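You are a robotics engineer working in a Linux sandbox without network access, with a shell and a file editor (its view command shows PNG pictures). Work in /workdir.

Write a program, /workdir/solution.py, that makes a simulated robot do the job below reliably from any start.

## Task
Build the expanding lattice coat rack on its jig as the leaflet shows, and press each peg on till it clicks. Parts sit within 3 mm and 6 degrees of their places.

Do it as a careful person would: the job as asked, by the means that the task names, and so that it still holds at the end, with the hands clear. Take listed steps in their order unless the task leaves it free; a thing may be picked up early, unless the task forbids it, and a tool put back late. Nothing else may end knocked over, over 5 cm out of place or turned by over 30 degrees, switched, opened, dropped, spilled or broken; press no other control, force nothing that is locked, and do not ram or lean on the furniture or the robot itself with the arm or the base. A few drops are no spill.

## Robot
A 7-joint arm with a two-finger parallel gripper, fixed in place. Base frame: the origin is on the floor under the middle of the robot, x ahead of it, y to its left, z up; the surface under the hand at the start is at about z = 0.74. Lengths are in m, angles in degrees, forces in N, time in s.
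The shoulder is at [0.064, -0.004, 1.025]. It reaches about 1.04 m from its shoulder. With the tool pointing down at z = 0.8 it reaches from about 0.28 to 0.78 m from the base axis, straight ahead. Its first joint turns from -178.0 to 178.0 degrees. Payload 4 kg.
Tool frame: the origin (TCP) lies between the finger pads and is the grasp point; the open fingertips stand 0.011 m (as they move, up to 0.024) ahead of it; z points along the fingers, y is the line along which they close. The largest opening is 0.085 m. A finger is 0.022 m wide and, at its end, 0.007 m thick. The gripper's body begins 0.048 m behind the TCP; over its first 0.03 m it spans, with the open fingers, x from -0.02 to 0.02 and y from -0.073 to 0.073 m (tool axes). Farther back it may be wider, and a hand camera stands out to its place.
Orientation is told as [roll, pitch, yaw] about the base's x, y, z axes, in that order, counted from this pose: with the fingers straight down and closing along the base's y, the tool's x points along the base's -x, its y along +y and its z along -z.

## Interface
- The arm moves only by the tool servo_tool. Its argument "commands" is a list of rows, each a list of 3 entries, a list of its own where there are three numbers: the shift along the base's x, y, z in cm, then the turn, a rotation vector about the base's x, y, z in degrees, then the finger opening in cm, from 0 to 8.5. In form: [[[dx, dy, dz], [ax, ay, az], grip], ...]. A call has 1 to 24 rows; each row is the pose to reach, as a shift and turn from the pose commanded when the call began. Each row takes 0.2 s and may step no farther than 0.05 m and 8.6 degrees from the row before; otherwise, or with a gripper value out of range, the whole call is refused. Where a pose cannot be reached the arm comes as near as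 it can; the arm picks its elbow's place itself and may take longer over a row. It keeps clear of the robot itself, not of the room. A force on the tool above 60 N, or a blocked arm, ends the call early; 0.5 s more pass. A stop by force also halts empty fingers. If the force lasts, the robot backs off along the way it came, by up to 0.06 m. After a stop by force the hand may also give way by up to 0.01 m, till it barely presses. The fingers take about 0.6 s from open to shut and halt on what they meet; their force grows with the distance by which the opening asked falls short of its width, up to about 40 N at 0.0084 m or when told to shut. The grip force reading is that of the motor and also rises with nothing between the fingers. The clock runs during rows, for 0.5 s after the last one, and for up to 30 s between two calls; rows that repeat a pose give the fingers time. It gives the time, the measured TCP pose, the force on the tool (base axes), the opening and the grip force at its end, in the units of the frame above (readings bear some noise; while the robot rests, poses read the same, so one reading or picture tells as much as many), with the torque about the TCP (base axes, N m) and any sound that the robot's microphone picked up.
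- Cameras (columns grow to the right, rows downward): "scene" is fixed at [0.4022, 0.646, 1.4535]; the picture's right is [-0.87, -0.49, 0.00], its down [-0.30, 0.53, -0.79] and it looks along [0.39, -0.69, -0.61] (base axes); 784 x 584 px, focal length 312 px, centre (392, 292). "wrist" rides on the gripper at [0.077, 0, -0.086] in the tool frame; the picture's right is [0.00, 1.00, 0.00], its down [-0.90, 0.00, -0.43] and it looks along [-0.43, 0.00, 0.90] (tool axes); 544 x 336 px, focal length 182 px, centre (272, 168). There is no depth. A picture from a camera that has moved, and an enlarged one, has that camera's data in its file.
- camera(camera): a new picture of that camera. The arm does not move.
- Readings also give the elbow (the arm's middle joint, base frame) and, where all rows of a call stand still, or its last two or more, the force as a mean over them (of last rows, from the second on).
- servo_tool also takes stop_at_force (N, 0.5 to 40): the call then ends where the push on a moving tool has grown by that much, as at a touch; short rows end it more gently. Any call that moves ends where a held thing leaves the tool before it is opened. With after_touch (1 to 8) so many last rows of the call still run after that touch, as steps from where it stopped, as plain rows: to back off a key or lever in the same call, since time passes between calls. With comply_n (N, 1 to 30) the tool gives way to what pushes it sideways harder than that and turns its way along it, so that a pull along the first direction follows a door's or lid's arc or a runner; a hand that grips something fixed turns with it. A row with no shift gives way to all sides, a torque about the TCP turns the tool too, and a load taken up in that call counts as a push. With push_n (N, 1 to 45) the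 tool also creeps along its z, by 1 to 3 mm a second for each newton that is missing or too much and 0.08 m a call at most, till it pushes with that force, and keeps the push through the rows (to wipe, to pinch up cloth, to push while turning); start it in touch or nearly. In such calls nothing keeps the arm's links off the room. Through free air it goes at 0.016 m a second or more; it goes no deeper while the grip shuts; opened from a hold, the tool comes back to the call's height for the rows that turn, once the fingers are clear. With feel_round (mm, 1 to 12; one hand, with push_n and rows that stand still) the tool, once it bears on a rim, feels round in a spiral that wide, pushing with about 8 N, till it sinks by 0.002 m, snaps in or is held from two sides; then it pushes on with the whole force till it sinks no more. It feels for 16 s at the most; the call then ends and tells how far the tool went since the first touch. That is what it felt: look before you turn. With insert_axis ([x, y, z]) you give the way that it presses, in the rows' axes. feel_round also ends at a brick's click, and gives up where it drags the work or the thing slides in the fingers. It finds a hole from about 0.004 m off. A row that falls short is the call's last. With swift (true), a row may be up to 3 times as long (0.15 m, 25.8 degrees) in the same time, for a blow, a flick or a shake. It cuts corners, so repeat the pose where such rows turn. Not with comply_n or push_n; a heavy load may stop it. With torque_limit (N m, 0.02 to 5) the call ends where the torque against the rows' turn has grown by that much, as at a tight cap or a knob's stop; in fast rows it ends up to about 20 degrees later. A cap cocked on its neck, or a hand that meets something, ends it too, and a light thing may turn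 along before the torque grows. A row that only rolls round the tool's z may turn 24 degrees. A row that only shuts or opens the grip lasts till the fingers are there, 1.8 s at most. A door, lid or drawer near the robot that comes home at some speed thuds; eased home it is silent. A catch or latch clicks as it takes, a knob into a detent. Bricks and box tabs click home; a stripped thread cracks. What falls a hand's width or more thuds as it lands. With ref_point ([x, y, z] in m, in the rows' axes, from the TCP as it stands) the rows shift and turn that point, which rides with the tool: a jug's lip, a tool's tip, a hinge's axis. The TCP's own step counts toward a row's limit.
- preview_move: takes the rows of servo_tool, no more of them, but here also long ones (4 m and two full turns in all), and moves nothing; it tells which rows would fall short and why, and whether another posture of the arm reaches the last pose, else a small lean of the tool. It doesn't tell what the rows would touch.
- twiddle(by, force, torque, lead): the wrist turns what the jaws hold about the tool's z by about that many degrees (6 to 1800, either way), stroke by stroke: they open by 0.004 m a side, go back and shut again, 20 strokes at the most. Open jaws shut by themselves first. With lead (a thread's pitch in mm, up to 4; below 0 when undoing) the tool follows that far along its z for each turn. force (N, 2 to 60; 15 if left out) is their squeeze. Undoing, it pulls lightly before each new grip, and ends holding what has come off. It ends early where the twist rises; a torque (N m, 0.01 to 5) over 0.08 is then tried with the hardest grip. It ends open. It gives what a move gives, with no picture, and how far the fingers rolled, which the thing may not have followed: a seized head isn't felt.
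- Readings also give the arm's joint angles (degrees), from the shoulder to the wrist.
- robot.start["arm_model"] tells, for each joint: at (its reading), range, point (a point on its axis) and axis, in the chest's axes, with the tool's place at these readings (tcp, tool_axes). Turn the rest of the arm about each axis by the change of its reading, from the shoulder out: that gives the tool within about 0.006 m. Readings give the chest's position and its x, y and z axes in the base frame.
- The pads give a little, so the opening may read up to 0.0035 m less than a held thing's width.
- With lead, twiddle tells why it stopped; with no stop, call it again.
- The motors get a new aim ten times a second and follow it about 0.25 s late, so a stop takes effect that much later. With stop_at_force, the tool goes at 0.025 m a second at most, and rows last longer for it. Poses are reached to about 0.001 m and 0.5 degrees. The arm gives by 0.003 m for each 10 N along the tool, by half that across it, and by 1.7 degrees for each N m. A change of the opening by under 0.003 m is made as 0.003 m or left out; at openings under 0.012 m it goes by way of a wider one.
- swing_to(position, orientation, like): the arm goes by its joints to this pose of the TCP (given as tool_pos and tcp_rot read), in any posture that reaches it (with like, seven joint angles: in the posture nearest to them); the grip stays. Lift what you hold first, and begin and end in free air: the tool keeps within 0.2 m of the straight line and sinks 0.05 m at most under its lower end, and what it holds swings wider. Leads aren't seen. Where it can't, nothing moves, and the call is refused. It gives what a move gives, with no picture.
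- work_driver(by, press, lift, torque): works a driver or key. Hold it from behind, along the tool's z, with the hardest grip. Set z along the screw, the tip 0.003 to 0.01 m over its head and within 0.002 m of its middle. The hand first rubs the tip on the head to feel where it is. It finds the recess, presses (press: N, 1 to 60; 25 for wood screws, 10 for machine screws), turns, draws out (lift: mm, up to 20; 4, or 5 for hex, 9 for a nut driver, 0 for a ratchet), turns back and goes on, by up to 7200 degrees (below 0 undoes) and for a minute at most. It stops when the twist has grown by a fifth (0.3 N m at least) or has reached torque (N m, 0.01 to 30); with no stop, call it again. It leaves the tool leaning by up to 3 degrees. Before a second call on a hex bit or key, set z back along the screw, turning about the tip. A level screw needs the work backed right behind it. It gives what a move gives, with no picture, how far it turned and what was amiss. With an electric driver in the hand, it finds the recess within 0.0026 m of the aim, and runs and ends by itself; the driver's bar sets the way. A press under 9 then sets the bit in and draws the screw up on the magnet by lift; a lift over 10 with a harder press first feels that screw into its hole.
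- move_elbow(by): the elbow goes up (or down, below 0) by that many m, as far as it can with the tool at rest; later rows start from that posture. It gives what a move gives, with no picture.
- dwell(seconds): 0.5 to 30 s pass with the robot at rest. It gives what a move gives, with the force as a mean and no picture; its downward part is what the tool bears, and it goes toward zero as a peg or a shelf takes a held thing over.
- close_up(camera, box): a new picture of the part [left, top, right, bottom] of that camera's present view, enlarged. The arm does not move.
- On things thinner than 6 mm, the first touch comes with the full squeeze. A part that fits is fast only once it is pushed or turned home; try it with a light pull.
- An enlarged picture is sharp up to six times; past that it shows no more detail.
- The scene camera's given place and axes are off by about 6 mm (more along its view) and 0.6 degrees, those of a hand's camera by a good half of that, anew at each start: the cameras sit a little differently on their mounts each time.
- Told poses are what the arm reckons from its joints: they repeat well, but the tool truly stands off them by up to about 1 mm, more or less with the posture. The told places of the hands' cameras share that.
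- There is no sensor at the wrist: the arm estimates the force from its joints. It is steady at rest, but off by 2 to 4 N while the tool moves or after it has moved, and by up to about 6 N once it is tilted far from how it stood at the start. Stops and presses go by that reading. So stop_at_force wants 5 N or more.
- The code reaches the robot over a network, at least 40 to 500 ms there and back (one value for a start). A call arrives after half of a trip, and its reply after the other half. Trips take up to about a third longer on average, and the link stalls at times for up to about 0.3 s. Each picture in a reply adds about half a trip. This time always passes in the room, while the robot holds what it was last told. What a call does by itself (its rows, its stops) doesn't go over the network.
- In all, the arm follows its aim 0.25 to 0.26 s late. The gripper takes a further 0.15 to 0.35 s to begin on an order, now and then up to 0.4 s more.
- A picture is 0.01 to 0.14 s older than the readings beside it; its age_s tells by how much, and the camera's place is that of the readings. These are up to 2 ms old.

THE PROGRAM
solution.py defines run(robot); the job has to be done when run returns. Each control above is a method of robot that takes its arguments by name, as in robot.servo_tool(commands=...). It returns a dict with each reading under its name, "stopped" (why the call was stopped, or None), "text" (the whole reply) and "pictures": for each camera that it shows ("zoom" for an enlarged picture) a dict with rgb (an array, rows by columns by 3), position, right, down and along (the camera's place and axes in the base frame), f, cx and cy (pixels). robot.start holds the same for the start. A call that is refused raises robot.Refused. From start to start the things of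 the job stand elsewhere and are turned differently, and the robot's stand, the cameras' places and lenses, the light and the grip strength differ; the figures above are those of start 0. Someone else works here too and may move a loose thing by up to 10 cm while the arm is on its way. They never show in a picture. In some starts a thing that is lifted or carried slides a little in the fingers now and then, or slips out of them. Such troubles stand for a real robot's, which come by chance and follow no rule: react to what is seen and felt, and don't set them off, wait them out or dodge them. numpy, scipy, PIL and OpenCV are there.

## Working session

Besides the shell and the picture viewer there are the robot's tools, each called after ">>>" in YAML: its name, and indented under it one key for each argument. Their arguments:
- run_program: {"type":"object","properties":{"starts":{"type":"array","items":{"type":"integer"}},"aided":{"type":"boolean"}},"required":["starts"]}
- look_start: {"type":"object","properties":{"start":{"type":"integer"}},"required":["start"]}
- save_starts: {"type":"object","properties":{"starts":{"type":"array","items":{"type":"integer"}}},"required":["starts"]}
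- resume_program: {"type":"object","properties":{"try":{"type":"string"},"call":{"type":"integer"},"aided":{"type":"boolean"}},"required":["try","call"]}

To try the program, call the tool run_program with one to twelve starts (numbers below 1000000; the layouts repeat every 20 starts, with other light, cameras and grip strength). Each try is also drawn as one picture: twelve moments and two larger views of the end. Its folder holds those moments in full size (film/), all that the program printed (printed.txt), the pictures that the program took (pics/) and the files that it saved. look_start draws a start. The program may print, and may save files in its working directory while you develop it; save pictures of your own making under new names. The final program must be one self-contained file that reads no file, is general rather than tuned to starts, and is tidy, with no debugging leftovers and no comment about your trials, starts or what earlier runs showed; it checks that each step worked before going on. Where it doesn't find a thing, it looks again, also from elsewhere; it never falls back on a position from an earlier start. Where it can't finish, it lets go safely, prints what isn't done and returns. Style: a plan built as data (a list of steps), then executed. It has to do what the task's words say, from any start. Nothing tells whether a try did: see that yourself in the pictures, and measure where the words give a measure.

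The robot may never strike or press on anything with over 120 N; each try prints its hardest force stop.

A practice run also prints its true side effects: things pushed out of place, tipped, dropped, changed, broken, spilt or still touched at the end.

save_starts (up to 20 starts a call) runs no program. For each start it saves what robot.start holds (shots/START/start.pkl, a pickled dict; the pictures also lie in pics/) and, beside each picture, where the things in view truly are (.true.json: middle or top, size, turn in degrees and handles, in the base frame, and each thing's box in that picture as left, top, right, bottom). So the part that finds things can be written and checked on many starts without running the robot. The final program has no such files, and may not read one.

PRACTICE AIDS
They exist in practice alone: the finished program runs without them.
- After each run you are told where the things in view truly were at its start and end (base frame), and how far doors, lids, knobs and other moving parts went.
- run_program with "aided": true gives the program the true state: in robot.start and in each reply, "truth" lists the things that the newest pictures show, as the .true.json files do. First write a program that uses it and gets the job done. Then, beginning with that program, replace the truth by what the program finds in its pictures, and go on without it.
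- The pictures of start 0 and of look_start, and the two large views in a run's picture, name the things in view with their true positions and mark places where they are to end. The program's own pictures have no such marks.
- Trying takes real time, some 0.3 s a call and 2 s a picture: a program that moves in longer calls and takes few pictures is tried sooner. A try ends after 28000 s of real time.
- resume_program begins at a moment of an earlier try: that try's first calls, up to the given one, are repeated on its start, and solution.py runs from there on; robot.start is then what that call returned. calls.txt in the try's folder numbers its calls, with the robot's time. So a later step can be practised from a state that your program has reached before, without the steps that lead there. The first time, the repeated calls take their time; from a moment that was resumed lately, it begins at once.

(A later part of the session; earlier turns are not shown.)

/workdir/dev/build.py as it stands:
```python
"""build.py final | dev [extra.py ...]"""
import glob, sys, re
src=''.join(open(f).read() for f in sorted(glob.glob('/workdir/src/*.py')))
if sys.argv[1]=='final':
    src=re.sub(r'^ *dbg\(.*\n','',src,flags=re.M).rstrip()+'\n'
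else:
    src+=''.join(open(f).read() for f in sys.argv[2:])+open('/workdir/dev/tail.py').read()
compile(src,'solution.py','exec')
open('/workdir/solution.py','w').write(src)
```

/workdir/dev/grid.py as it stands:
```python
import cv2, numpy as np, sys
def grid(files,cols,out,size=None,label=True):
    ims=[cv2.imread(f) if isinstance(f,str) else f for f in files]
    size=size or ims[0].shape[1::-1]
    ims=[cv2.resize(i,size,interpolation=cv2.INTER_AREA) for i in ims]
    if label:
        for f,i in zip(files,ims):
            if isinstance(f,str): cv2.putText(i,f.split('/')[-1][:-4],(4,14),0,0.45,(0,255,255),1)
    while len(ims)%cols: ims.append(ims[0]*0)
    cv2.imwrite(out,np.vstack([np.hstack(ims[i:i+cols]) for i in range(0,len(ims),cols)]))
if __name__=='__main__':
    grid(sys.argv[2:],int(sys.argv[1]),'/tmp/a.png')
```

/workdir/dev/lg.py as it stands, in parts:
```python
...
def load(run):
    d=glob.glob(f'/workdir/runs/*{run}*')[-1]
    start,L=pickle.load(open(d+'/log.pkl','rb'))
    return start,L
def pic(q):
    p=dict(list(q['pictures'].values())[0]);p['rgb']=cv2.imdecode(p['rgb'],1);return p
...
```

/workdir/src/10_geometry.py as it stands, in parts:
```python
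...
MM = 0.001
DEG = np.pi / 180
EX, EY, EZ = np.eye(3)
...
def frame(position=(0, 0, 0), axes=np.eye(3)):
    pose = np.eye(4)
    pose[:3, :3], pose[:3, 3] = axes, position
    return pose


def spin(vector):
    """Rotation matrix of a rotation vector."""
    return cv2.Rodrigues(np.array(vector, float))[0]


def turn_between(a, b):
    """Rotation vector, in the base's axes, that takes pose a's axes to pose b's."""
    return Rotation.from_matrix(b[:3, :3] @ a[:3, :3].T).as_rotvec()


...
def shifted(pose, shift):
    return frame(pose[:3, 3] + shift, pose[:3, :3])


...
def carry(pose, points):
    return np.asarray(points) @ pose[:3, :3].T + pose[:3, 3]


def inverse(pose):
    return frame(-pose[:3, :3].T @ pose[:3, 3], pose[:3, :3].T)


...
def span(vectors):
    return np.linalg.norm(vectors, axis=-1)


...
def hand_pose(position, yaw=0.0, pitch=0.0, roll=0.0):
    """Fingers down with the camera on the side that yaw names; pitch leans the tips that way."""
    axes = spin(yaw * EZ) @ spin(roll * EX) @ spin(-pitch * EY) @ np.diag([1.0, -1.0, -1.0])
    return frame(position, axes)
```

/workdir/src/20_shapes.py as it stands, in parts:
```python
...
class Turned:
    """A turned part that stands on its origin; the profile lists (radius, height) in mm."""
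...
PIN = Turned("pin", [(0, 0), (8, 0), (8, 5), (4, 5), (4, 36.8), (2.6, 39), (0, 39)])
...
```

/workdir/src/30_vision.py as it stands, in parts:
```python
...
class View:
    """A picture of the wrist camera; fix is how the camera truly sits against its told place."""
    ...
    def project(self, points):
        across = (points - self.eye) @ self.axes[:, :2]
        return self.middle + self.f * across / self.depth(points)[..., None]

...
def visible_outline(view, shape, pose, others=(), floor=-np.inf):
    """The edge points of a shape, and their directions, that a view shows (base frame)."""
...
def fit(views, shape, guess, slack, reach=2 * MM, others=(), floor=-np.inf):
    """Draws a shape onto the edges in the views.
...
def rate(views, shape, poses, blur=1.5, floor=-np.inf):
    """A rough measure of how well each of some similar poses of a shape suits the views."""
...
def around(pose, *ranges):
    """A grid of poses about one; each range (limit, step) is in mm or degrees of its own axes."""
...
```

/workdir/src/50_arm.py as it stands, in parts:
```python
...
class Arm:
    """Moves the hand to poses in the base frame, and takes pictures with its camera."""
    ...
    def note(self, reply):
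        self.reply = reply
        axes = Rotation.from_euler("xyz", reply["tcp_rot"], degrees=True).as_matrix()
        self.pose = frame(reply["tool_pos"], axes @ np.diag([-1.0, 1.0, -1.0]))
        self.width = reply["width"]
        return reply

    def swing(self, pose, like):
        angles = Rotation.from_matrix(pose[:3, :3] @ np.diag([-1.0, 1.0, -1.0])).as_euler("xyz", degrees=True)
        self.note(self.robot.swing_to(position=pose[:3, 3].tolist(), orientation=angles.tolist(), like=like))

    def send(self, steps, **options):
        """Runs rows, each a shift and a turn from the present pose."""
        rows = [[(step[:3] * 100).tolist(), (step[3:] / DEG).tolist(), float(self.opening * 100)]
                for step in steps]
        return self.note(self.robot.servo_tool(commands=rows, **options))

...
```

View /tmp/a.png

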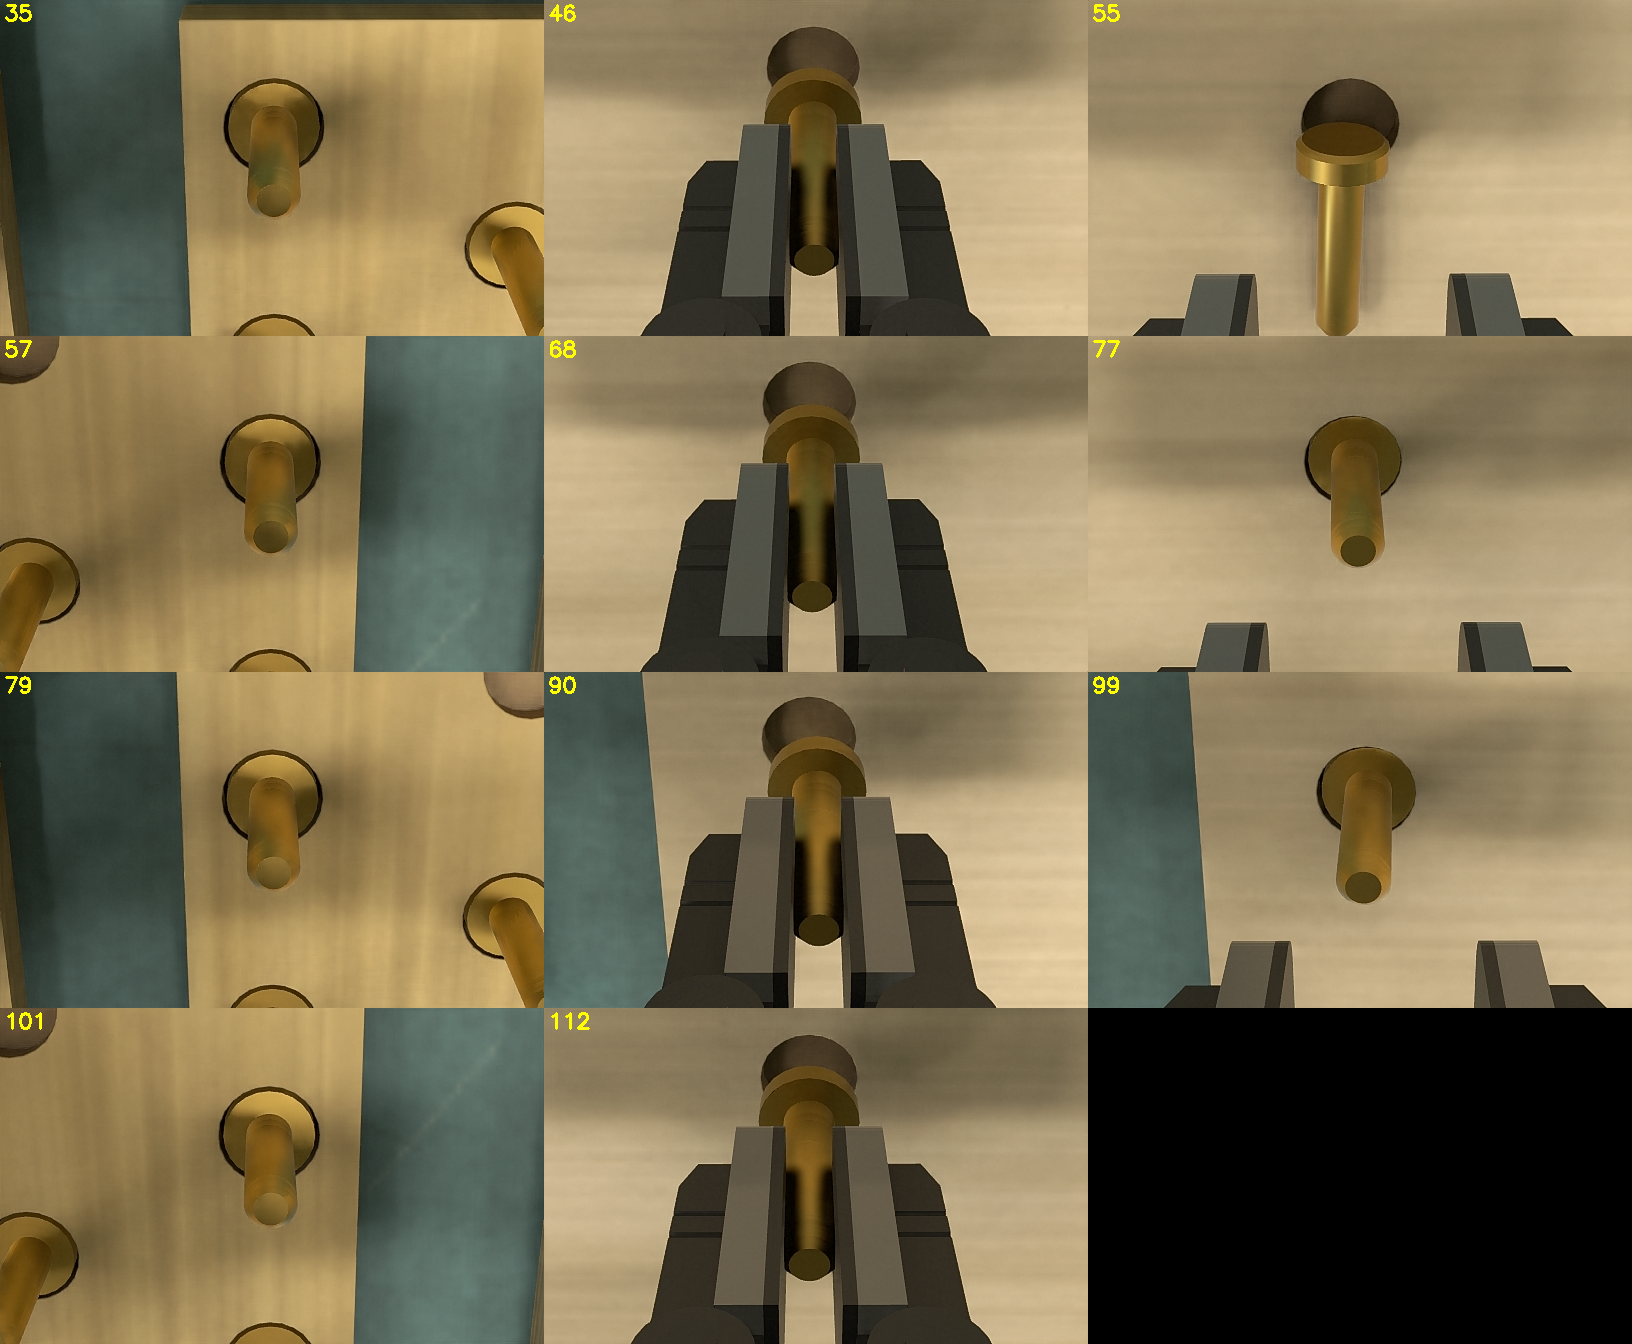

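```bash
cd /workdir
cat > dev/off.py <<'EOF'
import sys, glob; sys.path.insert(0,'/workdir/dev')
import lg
from grid import grid
import numpy as np
np.set_printoptions(precision=2,suppress=True,linewidth=200)
exec(''.join(open(f).read() for f in sorted(glob.glob('/workdir/src/*.py'))))
def dbg(*a): print(*[round(float(x),2) if isinstance(x,(float,np.floating)) else x for x in a])
def show(pose): return np.r_[pose[:3, 3] * 1000, Rotation.from_matrix(pose[:3, :3]).as_euler('xyz', degrees=True)]
def unshow(v): return frame(np.array(v[:3])*MM, Rotation.from_euler('xyz',v[3:],degrees=True).as_matrix())
def views_of(run,fix):
    start,L=lg.load(run);w=.085;out={}
    for n,name,kw,q in L:
        w=q.get('width',w)
        if q['pictures']: out[n]=View(lg.pic(q),fix,w)
    return out
def draw(view,parts,gamma=.8,**kw):
    im=(255*(np.clip(view.rgb[:,:,::-1],0,255)/255.)**gamma).astype('u1').copy()
    for sh,pose in parts:
        P,t=visible_outline(view,sh,pose,**kw)
        for q in view.project(P): cv2.circle(im,tuple(((q-.5)*16).astype(int)),12,(0,255,0),-1,cv2.LINE_AA,4)
    return im
EOF
cat > /tmp/m.py <<'EOF'
exec(open('dev/off.py').read())
V=views_of('007_',unshow([-0.32,-0.94,0.84,-0.03,-0.18,0.13]))
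best=[]
for c,h in [(1,1),(1.2,1.2),(1.5,1.5),(1.2,1.5),(1.5,1.2),(1,1.5),(1.3,1.3)]:
    S=Turned('pin',[(0,0),(8-c,0),(8,h),(8,5),(4,5),(4,36.8),(2.6,39),(0,39)])
    out=[]
    for n in (46,68,90,112):
        v=V[n];g=v.hand@frame((0,0,45.2*MM),np.diag([1,-1,-1.]))
        f=fit([v],S,g,(3,3,3,5,5,.01));out.append(np.r_[show(inverse(g)@f.pose)[[0,2,4]],f.support])
    print(c,h,np.array(out).ravel())
S=Turned('pin',[(0,0),(6.8,0),(8,1.2),(8,5),(4,5),(4,36.8),(2.6,39),(0,39)])
ims=[]
for n in (46,90):
    v=V[n];g=v.hand@frame((0,0,45.2*MM),np.diag([1,-1,-1.]));f=fit([v],S,g,(3,3,3,5,5,.01));ims.append(cv2.resize(draw(v,[(S,f.pose)])[20:290,170:370],None,fx=2.5,fy=2.5))
v=V[55];g=frame((.7135,.0455,.7637),spin(-100*DEG*EY))
poses=around(g,(1,1),(3,1),(6,1));g=poses[rate([v],PIN,poses).argmax()]
f=fit([v],S,g,(3,3,3,5,5,.01));print(show(f.pose),f.support);ims.append(cv2.resize(draw(v,[(S,f.pose)])[66:336,150:350],None,fx=2.5,fy=2.5))
cv2.imwrite('/tmp/a.png',np.hstack(ims))
EOF
python3 /tmp/m.py
cat > dev/exp2.py <<'EOF'
def run(robot):
    arm = Arm(robot)
    arm.swing(hand_pose((0.52, 0, 1.0)), [0, 25, 0, 90, 0, 65, 0])
    aim = [hand_pose((0.52, 0, 1.0))]
    def go(pose, pace=40*MM, rest=0, **kw):
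        way = np.r_[pose[:3, 3] - aim[0][:3, 3], turn_between(aim[0], pose)]
        n = int(np.ceil(max(span(way[:3]) / pace, span(way[3:]) / (7.5 * DEG), 1e-6)))
        arm.send([way * k / n for k in range(1, n + 1)] + [way] * rest, **kw); aim[0] = pose
    def err(pose):
        p = 45*MM*EZ
        return np.r_[(carry(arm.pose, p) - carry(pose, p)) * 1000, turn_between(pose, arm.pose) / DEG]
    for x, y, yaw in [(.718, .043, 0), (.58, -.09, 0), (.65, .11, 45), (.65,-.16,-45), (.718,-.09,0)]:
        T = hand_pose((x, y, .82), yaw * DEG)
        go(shifted(T, 50*MM*EZ)); dbg('above', err(shifted(T, 50*MM*EZ)))
        go(shifted(T, 12*MM*EZ), 15*MM); dbg('hover', err(shifted(T, 12*MM*EZ)))
        arm.note(robot.dwell(seconds=1)); dbg(' dwell', err(shifted(T, 12*MM*EZ)))
        go(T, 4*MM, 2); e = err(T); dbg('at   ', e)
        T2 = shifted(T, -e[:3]*MM)
        go(T2, rest=2); dbg(' trim', err(T))
        arm.note(robot.dwell(seconds=2)); e = err(T); dbg(' dwell', e)
        go(shifted(T2, 8*MM*EZ), 8*MM); go(T2, 4*MM, 2); dbg(' again', err(T))
        for k in (1, 2, 3):
            go(shifted(T2, -3*k*MM*EZ), 1.5*MM, stop_at_force=20); dbg('  down', err(shifted(T, -3*k*MM*EZ)))
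EOF
python3 dev/build.py dev dev/exp2.py
```

```text
1 1 [-3.19 -4.17 -2.73  0.78 -3.48 -5.7  -3.74  0.81 -3.3  -5.37 -2.83  0.73 -2.42 -3.32 -2.33  0.7 ]
1.2 1.2 [-3.43 -4.92 -3.56  0.76 -3.2  -5.28 -3.68  0.8  -3.32 -5.59 -3.18  0.71 -2.98 -4.74 -3.46  0.66]
1.5 1.5 [-3.65 -5.71 -4.35  0.72 -3.87 -7.12 -5.4   0.8  -3.57 -6.47 -4.15  0.67 -3.21 -5.46 -4.05  0.65]
1.2 1.5 [-3.65 -5.71 -4.35  0.72 -3.87 -7.12 -5.4   0.8  -3.57 -6.47 -4.15  0.67 -3.21 -5.46 -4.05  0.65]
1.5 1.2 [-3.43 -4.92 -3.56  0.76 -3.2  -5.28 -3.68  0.8  -3.32 -5.59 -3.18  0.71 -2.98 -4.74 -3.46  0.66]
1 1.5 [-3.56 -5.51 -4.24  0.73 -3.87 -7.12 -5.4   0.8  -3.57 -6.47 -4.15  0.67 -3.34 -5.77 -4.3   0.69]
1.3 1.3 [-3.55 -5.3  -3.95  0.74 -3.6  -6.27 -4.48  0.78 -3.53 -6.18 -3.75  0.69 -2.98 -4.81 -3.59  0.65]
[ 711.96   44.11  757.13  178.78  -81.8  -179.93] 0.6116504854368932
```

View /tmp/a.png

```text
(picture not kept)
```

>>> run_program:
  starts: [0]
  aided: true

```text
start 0: the program ran to its end; ended at 93 s after 56 calls; force stops 0; side effects: none; picture: runs/008_start0/film.png
truly, at the start (base frame, m): pivot pin middle [0.596, 0.237, 0.766], turned -90.0 degrees; pivot pin middle [0.642, 0.237, 0.766], turned -90.0 degrees; pivot pin middle [0.688, 0.237, 0.766], turned -90.0 degrees; pivot pin middle [0.734, 0.237, 0.766], turned -90.0 degrees; pivot pin middle [0.619, 0.193, 0.766], turned -90.0 degrees; pivot pin middle [0.665, 0.193, 0.766], turned -90.0 degrees; pivot pin middle [0.711, 0.193, 0.766], turned -90.0 degrees; short slat middle [0.774, -0.416, 0.755], turned 12.0 degrees; long slat middle [0.686, -0.316, 0.755], turned 3.0 degrees; short slat middle [0.611, -0.469, 0.745], turned 6.0 degrees; short slat middle [0.767, -0.362, 0.755],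 turned 0.0 degrees; long slat middle [0.718, -0.233, 0.755], turned 2.0 degrees; short slat middle [0.593, -0.391, 0.755], turned -1.0 degrees; coat peg middle [0.596, 0.347, 0.775], turned 0.0 degrees; coat peg middle [0.642, 0.347, 0.775], turned 0.0 degrees; coat peg middle [0.688, 0.347, 0.775], turned 0.0 degrees
truly, at the end (base frame, m): pivot pin middle [0.596, 0.237, 0.766], turned -90.0 degrees; pivot pin middle [0.642, 0.237, 0.766], turned -90.0 degrees; pivot pin middle [0.688, 0.237, 0.766], turned -90.0 degrees; pivot pin middle [0.734, 0.237, 0.766], turned -90.0 degrees; pivot pin middle [0.619, 0.193, 0.766], turned -90.0 degrees; pivot pin middle [0.665, 0.193, 0.766], turned -90.0 degrees; pivot pin middle [0.711, 0.193, 0.766], turned -90.0 degrees; short slat middle [0.774, -0.416, 0.755], turned 12.0 degrees; long slat middle [0.686, -0.316, 0.755], turned 3.0 degrees; short slat middle [0.611, -0.469, 0.745], turned 6.0 degrees; short slat middle [0.767, -0.362, 0.755], turned 0.0 degrees; long slat middle [0.718, -0.233, 0.755], turned 2.0 degrees; short slat middle [0.593, -0.391, 0.755], turned -1.0 degrees; coat peg middle [0.596, 0.347, 0.775], turned 0.0 degrees; coat peg middle [0.642, 0.347, 0.775], turned 0.0 degrees; coat peg middle [0.688, 0.347, 0.775], turned 0.0 degrees
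0.02  0.2  -0.3   0.   -0.1   0.  ]
[6 15s]  trim [ 0.08  0.2   0.    0.   -0.1   0.  ]
[7 18s]  dwell [ 0.08  0.2  -0.1   0.   -0.1   0.  ]
[9 20s]  again [-0.22  0.    0.4   0.   -0.1   0.  ]
[10 22s]   down [ 0.18 -0.1   0.3   0.   -0.1   0.  ]
[11 23s]   down [ 0.18  0.1   0.8   0.   -0.1   0.  ]
[12 24s]   down [-0.02  0.    0.1   0.   -0.1   0.  ]
[13 26s] above [-0.44 -0.72  0.1   0.1  -0.2   0.  ]
[14 28s] hover [-0.12  0.2  -0.2   0.   -0.1   0.  ]
[15 29s]  dwell [-0.02  0.2   0.1   0.   -0.1   0.  ]
[16 31s] at    [ 0.18 -0.1  -0.1   0.   -0.1   0.  ]
[17 32s]  trim [ 0.28 -0.1   0.2   0.   -0.1   0.  ]
[18 35s]  dwell [ 0.28 -0.1   0.1   0.   -0.1   0.  ]
[20 37s]  again [-0.12  0.2   0.    0.   -0.1   0.  ]
[21 38s]   down [-0.02  0.1   0.3   0.   -0.1   0.  ]
[22 40s]   down [-0.22  0.   -0.4   0.   -0.1   0.  ]
[23 41s]   down [ 0.18  0.    0.1   0.   -0.1   0.  ]
[24 44s] above [-0.2  -1.31 -0.3  -0.14  0.   -0.1 ]
[25 45s] hover [ 0.21 -0.01  0.5  -0.14 -0.14 -0.1 ]
[26 47s]  dwell [-0.1  -0.31  0.5  -0.14  0.   -0.1 ]
[27 49s] at    [ 0.1  -0.21  0.3  -0.14  0.   -0.1 ]
[28 50s]  trim [ 0.1  -0.31  0.4  -0.14  0.   -0.1 ]
[29 53s]  dwell [ 0.1  -0.21  0.4  -0.14  0.   -0.1 ]
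[31 55s]  again [ 0.1  -0.01  0.1  -0.14  0.   -0.1 ]
[32 57s]   down [-0.   -0.01  0.6  -0.14  0.   -0.1 ]
[33 58s]   down [-0.    0.19 -0.3  -0.14  0.   -0.1 ]
[34 59s]   down [-0.2  -0.01 -0.4  -0.14  0.   -0.1 ]
[35 62s] above [-0.06  0.38  0.2   0.35  0.07 -0.1 ]
[36 63s] hover [-0.36 -0.23  0.1   0.21  0.07  0.1 ]
[37 65s]  dwell [-0.36 -0.23  0.4   0.21  0.07  0.1 ]
[38 67s] at    [-0.16  0.47  0.    0.21  0.07  0.1 ]
[39 68s]  trim [ 0.24 -0.63  0.    0.21  0.07  0.1 ]
[40 70s]  dwell [ 0.24 -0.63  0.1   0.21  0.07  0.1 ]
[42 73s]  again [ 0.34 -0.13  0.2   0.21  0.07  0.1 ]
[43 74s]   down [ 0.54 -0.43  0.8   0.21  0.07  0.1 ]
[44 75s]   down [ 0.04 -0.43  0.3   0.21  0.07  0.1 ]
[45 77s]   down [ 0.44 -0.53  0.6   0.21  0.07  0.1 ]
[46 78s] above [-0.3  -0.26 -0.2  -0.2   0.   -0.2 ]
[47 80s] hover [-0.3   0.12  0.3  -0.1  -0.    0.2 ]
[48 81s]  dwell [ 0.08 -0.36  0.2  -0.2  -0.1   0.2 ]
[49 83s] at    [ 0.08  0.24  0.1  -0.2  -0.1   0.2 ]
[50 84s]  trim [ 0.18  0.24  0.3  -0.2  -0.1   0.2 ]
[51 87s]  dwell [ 0.18  0.24  0.3  -0.2  -0.1   0.2 ]
[53 89s]  again [ 0.08 -0.86  0.3  -0.2  -0.1   0.2 ]
[54 91s]   down [-0.02 -0.56  0.5  -0.2  -0.1   0.2 ]
[55 92s]   down [-0.12 -0.56  0.2  -0.2  -0.1   0.2 ]
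[56 93s]   down [ 0.18 -0.66  0.2  -0.2  -0.1   0.2 ]
```

```bash
cd /workdir && head -32 runs/008_start0/printed.txt
```

```text
[2 10s] above [-0.08  0.2  -0.4  -0.    0.1   0.  ]
[3 11s] hover [-0.12  0.4   0.2   0.   -0.1   0.  ]
[4 12s]  dwell [-0.12  0.4   0.    0.   -0.1   0.  ]
[5 14s] at    [-0.02  0.2  -0.3   0.   -0.1   0.  ]
[6 15s]  trim [ 0.08  0.2   0.    0.   -0.1   0.  ]
[7 18s]  dwell [ 0.08  0.2  -0.1   0.   -0.1   0.  ]
[9 20s]  again [-0.22  0.    0.4   0.   -0.1   0.  ]
[10 22s]   down [ 0.18 -0.1   0.3   0.   -0.1   0.  ]
[11 23s]   down [ 0.18  0.1   0.8   0.   -0.1   0.  ]
[12 24s]   down [-0.02  0.    0.1   0.   -0.1   0.  ]
[13 26s] above [-0.44 -0.72  0.1   0.1  -0.2   0.  ]
[14 28s] hover [-0.12  0.2  -0.2   0.   -0.1   0.  ]
[15 29s]  dwell [-0.02  0.2   0.1   0.   -0.1   0.  ]
[16 31s] at    [ 0.18 -0.1  -0.1   0.   -0.1   0.  ]
[17 32s]  trim [ 0.28 -0.1   0.2   0.   -0.1   0.  ]
[18 35s]  dwell [ 0.28 -0.1   0.1   0.   -0.1   0.  ]
[20 37s]  again [-0.12  0.2   0.    0.   -0.1   0.  ]
[21 38s]   down [-0.02  0.1   0.3   0.   -0.1   0.  ]
[22 40s]   down [-0.22  0.   -0.4   0.   -0.1   0.  ]
[23 41s]   down [ 0.18  0.    0.1   0.   -0.1   0.  ]
[24 44s] above [-0.2  -1.31 -0.3  -0.14  0.   -0.1 ]
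[25 45s] hover [ 0.21 -0.01  0.5  -0.14 -0.14 -0.1 ]
[26 47s]  dwell [-0.1  -0.31  0.5  -0.14  0.   -0.1 ]
[27 49s] at    [ 0.1  -0.21  0.3  -0.14  0.   -0.1 ]
[28 50s]  trim [ 0.1  -0.31  0.4  -0.14  0.   -0.1 ]
[29 53s]  dwell [ 0.1  -0.21  0.4  -0.14  0.   -0.1 ]
[31 55s]  again [ 0.1  -0.01  0.1  -0.14  0.   -0.1 ]
[32 57s]   down [-0.   -0.01  0.6  -0.14  0.   -0.1 ]
[33 58s]   down [-0.    0.19 -0.3  -0.14  0.   -0.1 ]
[34 59s]   down [-0.2  -0.01 -0.4  -0.14  0.   -0.1 ]
[35 62s] above [-0.06  0.38  0.2   0.35  0.07 -0.1 ]
[36 63s] hover [-0.36 -0.23  0.1   0.21  0.07  0.1 ]
```

```bash
cd /workdir; ls; wc -l src/* dev/*
```

```text
dev
pics
runs
shots
solution.py
src
start0
   79 src/10_geometry.py
  152 src/20_shapes.py
  208 src/30_vision.py
   55 src/40_finding.py
   94 src/50_arm.py
    3 dev/ba.npy
   73 dev/ba.py
    9 dev/build.py
   51 dev/exp1.py
   23 dev/exp2.py
   12 dev/grid.py
   25 dev/lg.py
   21 dev/off.py
   33 dev/tail.py
  838 total
```

```bash
cd /workdir; cat src/10_geometry.py src/20_shapes.py
```

```text
"""Builds the expanding lattice coat rack on its jig: pins, lower slats, upper slats, pegs."""
from collections import namedtuple
from itertools import combinations, product

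import cv2
import numpy as np
from scipy.optimize import least_squares
from scipy.spatial import cKDTree
from scipy.spatial.transform import Rotation

MM = 0.001
DEG = np.pi / 180
EX, EY, EZ = np.eye(3)


# ---------------------------------------------------------------- poses (4 x 4 matrices)

def frame(position=(0, 0, 0), axes=np.eye(3)):
    pose = np.eye(4)
    pose[:3, :3], pose[:3, 3] = axes, position
    return pose


def spin(vector):
    """Rotation matrix of a rotation vector."""
    return cv2.Rodrigues(np.array(vector, float))[0]


def turn_between(a, b):
    """Rotation vector, in the base's axes, that takes pose a's axes to pose b's."""
    return Rotation.from_matrix(b[:3, :3] @ a[:3, :3].T).as_rotvec()


def nudged(pose, step):
    """The pose after a shift (step[:3]) and a turn (step[3:]) in its own axes."""
    return pose @ frame(step[:3], spin(step[3:]))


def shifted(pose, shift):
    return frame(pose[:3, 3] + shift, pose[:3, :3])


def at_height(pose, z):
    return shifted(pose, (z - pose[2, 3]) * EZ)


def carry(pose, points):
    return np.asarray(points) @ pose[:3, :3].T + pose[:3, 3]


def inverse(pose):
    return frame(-pose[:3, :3].T @ pose[:3, 3], pose[:3, :3].T)


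def unit(vectors):
    return vectors / np.maximum(np.linalg.norm(vectors, axis=-1, keepdims=True), 1e-12)


def span(vectors):
    return np.linalg.norm(vectors, axis=-1)


def heading(vector):
    return np.arctan2(vector[1], vector[0])


def compass(angles):
    return np.stack([np.cos(angles), np.sin(angles), np.zeros_like(angles)], -1)


def tilt_of(pose):
    return np.arccos(np.clip(pose[2, 2], -1, 1))


def hand_pose(position, yaw=0.0, pitch=0.0, roll=0.0):
    """Fingers down with the camera on the side that yaw names; pitch leans the tips that way."""
    axes = spin(yaw * EZ) @ spin(roll * EX) @ spin(-pitch * EY) @ np.diag([1.0, -1.0, -1.0])
    return frame(position, axes)


# ---------------------------------------------------------------- the kit's shapes
# outline(eye) gives points on the edges that an eye sees, and the edges' directions there;
# holds(points) tells which points lie inside. Both work in the part's own frame.

def unhidden(solid, points, eye, depth=45 * MM):
    """Which points an eye sees past a solid."""
    steps = np.linspace(1 * MM, depth, 30)[:, None, None]
    return ~solid.holds(points + steps * unit(eye - points)).any(0)


class Turned:
    """A turned part that stands on its origin; the profile lists (radius, height) in mm."""

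    def __init__(self, name, profile):
        self.name = name
        self.radii, self.heights = np.array(profile, float).T * MM
        self.length = self.heights[-1]
        self.centre = self.length / 2 * EZ
        self.size = self.length / 2 + 4 * MM

    def holds(self, points):
        rising = self.heights + 1e-7 * np.arange(len(self.heights))
        radius = np.interp(points[..., 2], rising, self.radii, left=0, right=0)
        return span(points[..., :2]) < radius - 0.15 * MM

    def outline(self, eye, gap=1.2 * MM):
        radii, heights = self.radii, self.heights
        normals = unit(np.stack([np.diff(heights), -np.diff(radii)], 1))
        away, bearing = span(eye[:2]), heading(eye)
        levels = normals[:, 0] * radii[:-1] - normals[:, 1] * (eye[2] - heights[:-1])
        points, tangents = [], []
        for k in range(len(normals)):
            if abs(levels[k]) < normals[k, 0] * away:
                rise, flare = heights[k + 1] - heights[k], radii[k + 1] - radii[k]
                count = max(1, round(np.hypot(rise, flare) / gap))
                part = (np.arange(count)[:, None] + 0.5) / count
                for side in (1, -1):
                    out = compass(bearing + side * np.arccos(levels[k] / (normals[k, 0] * away)))
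                    line = flare * out + rise * EZ
                    points.append(radii[k] * out + heights[k] * EZ + part * line)
                    tangents.append(np.tile(unit(line), (count, 1)))
            if k:
                angles = np.linspace(0, 2 * np.pi, round(2 * np.pi * radii[k] / gap), endpoint=False)
                below, above = (normals[j, 0] * away * np.cos(angles) > levels[j] for j in (k - 1, k))
                sharp = normals[k - 1] @ normals[k] < 0.6
                angles = bearing + angles[(below | above) if sharp else (below ^ above)]
                points.append(radii[k] * compass(angles) + heights[k] * EZ)
                tangents.append(compass(angles + np.pi / 2))
        points, tangents = np.vstack(points), np.vstack(tangents)
        seen = unhidden(self, points, eye)
        return points[seen], tangents[seen]


class Slat:
    """A slat about its middle, with x along it and z through its holes."""
    WIDTH, THICKNESS, BORE = 22 * MM, 10 * MM, 9 * MM

    def __init__(self, name, length, holes):
        self.name, self.length = name, length * MM
        self.holes = np.outer(holes, EX) * MM
        self.centre = np.zeros(3)
        self.size = self.length / 2 + 4 * MM
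        self.straight = (self.length - self.WIDTH) / 2

    def holds(self, points):
        beyond = np.maximum(np.abs(points[..., 0]) - self.straight, 0)
        return ((np.hypot(beyond, points[..., 1]) < self.WIDTH / 2)
                & (np.abs(points[..., 2]) < self.THICKNESS / 2))

    def rim(self, gap):
        """Points round the slat at half its thickness, with their outward normals."""
        along = np.arange(-self.straight + gap / 2, self.straight, gap)
        bends = compass(np.linspace(-90, 90, 19)[1::2] * DEG)
        cores = np.vstack([np.outer(along, EX), np.tile(self.straight * EX, (len(bends), 1))])
        normals = np.vstack([np.tile(EY, (len(along), 1)), bends])
        points = cores + normals * self.WIDTH / 2
        return np.vstack([points, -points]), np.vstack([normals, -normals])

    def outline(self, eye, gap=4 * MM):
        face = np.copysign(self.THICKNESS / 2, eye[2]) * EZ
        rim, normals = self.rim(gap)
        flank = ((eye - rim) * normals).sum(1) > 0
        angles = np.linspace(0, 2 * np.pi, 20, endpoint=False)
        points = [rim + face, rim[flank] - face]
        points += [hole + face + self.BORE / 2 * compass(angles) for hole in self.holes]
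        outward = [normals, normals[flank]] + [compass(angles)] * len(self.holes)
        return np.vstack(points), np.cross(EZ, np.vstack(outward))

    def skin(self):
        """Points all over the slat."""
        rim = self.rim(3 * MM)[0]
        return np.vstack([rim * [1, across, 1] + up * self.THICKNESS / 2 * EZ
                          for across, up in product((1, 0.35), (-1, 0, 1))])


class Socket:
    """The rim of a socket in the jig."""
    name, centre, size = "socket", np.zeros(3), 14 * MM
    RADIUS, DEPTH = 8.4 * MM, 5 * MM

    def outline(self, eye, gap=None):
        angles = np.linspace(0, 2 * np.pi, 32, endpoint=False)
        return self.RADIUS * compass(angles), compass(angles + np.pi / 2)


PIN = Turned("pin", [(0, 0), (8, 0), (8, 5), (4, 5), (4, 36.8), (2.6, 39), (0, 39)])
PEG = Turned("peg", [(0, 0), (10, 0), (10, 15.6), (6.1, 25.6), (6.1, 38), (11.5, 46.5), (11.5, 50.4),
                     (9.6, 53), (6.4, 55.5), (3.5, 56.7), (0, 57)])
LONG = Slat("long slat", 224, (-96, 0, 96))
SHORT = Slat("short slat", 128, (-48, 48))
SOCKET = Socket()

# The jig's sockets about its middle: x across it (near to far), y along it (right to left).
STEP = 96 * MM / np.sqrt(2)
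LATTICE = {"far left": (1, 1), "far right": (1, -1), "left": (0, 2), "middle": (0, 0),
           "right": (0, -2), "near left": (-1, 1), "near right": (-1, -1)}
SOCKETS = {name: np.array([x, y, 0]) * STEP for name, (x, y) in LATTICE.items()}
JIG_HALF = np.array([100 * MM, 168 * MM])
JIG_THICKNESS = 15 * MM
RAIL_HEIGHT = 10 * MM


# ---------------------------------------------------------------- the hand's shape and reach

MOUNT = frame((0.0766, 0, -0.087), spin(-25.49 * DEG * EY) @ spin(90 * DEG * EZ))
SHOULDER = np.array([0.06, 0.0, 1.025])
WRIST_BACK, WRIST_REACH = 0.3095, 0.720
WIDE_OPEN = 85 * MM
PAD_HALF = 11 * MM


def tip_ahead(opening):
    """How far the fingertips stand ahead of the tool's origin."""
    link = 57 * MM
    return 23.4 * MM - link + np.sqrt(link ** 2 - (opening / 2 - 6 * MM) ** 2)


def hand_boxes(opening):
    """The fingers, their links and the palm as boxes (low and high corner) in the tool's frame."""
    inner, tip = opening / 2 / MM, tip_ahead(opening) / MM
    finger = np.array([[(-11, inner, tip - 38), (11, inner + 7.5, tip)],
                       [(-8, inner + 7, tip - 38), (8, inner + 15, tip - 8)],
                       [(-15, inner, -100), (15, inner + 35, tip - 33)],
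                       [(-20, min(inner, 22), -100), (20, 73, tip - 50)]])
    mirrored = np.sort(finger * [1, -1, 1], axis=1)
    return np.concatenate([finger, mirrored, [[(-38, -38, -140), (38, 38, -66)]]]) * MM


def within_reach(pose):
    return span(carry(pose, -WRIST_BACK * EZ) - SHOULDER) <= WRIST_REACH
```

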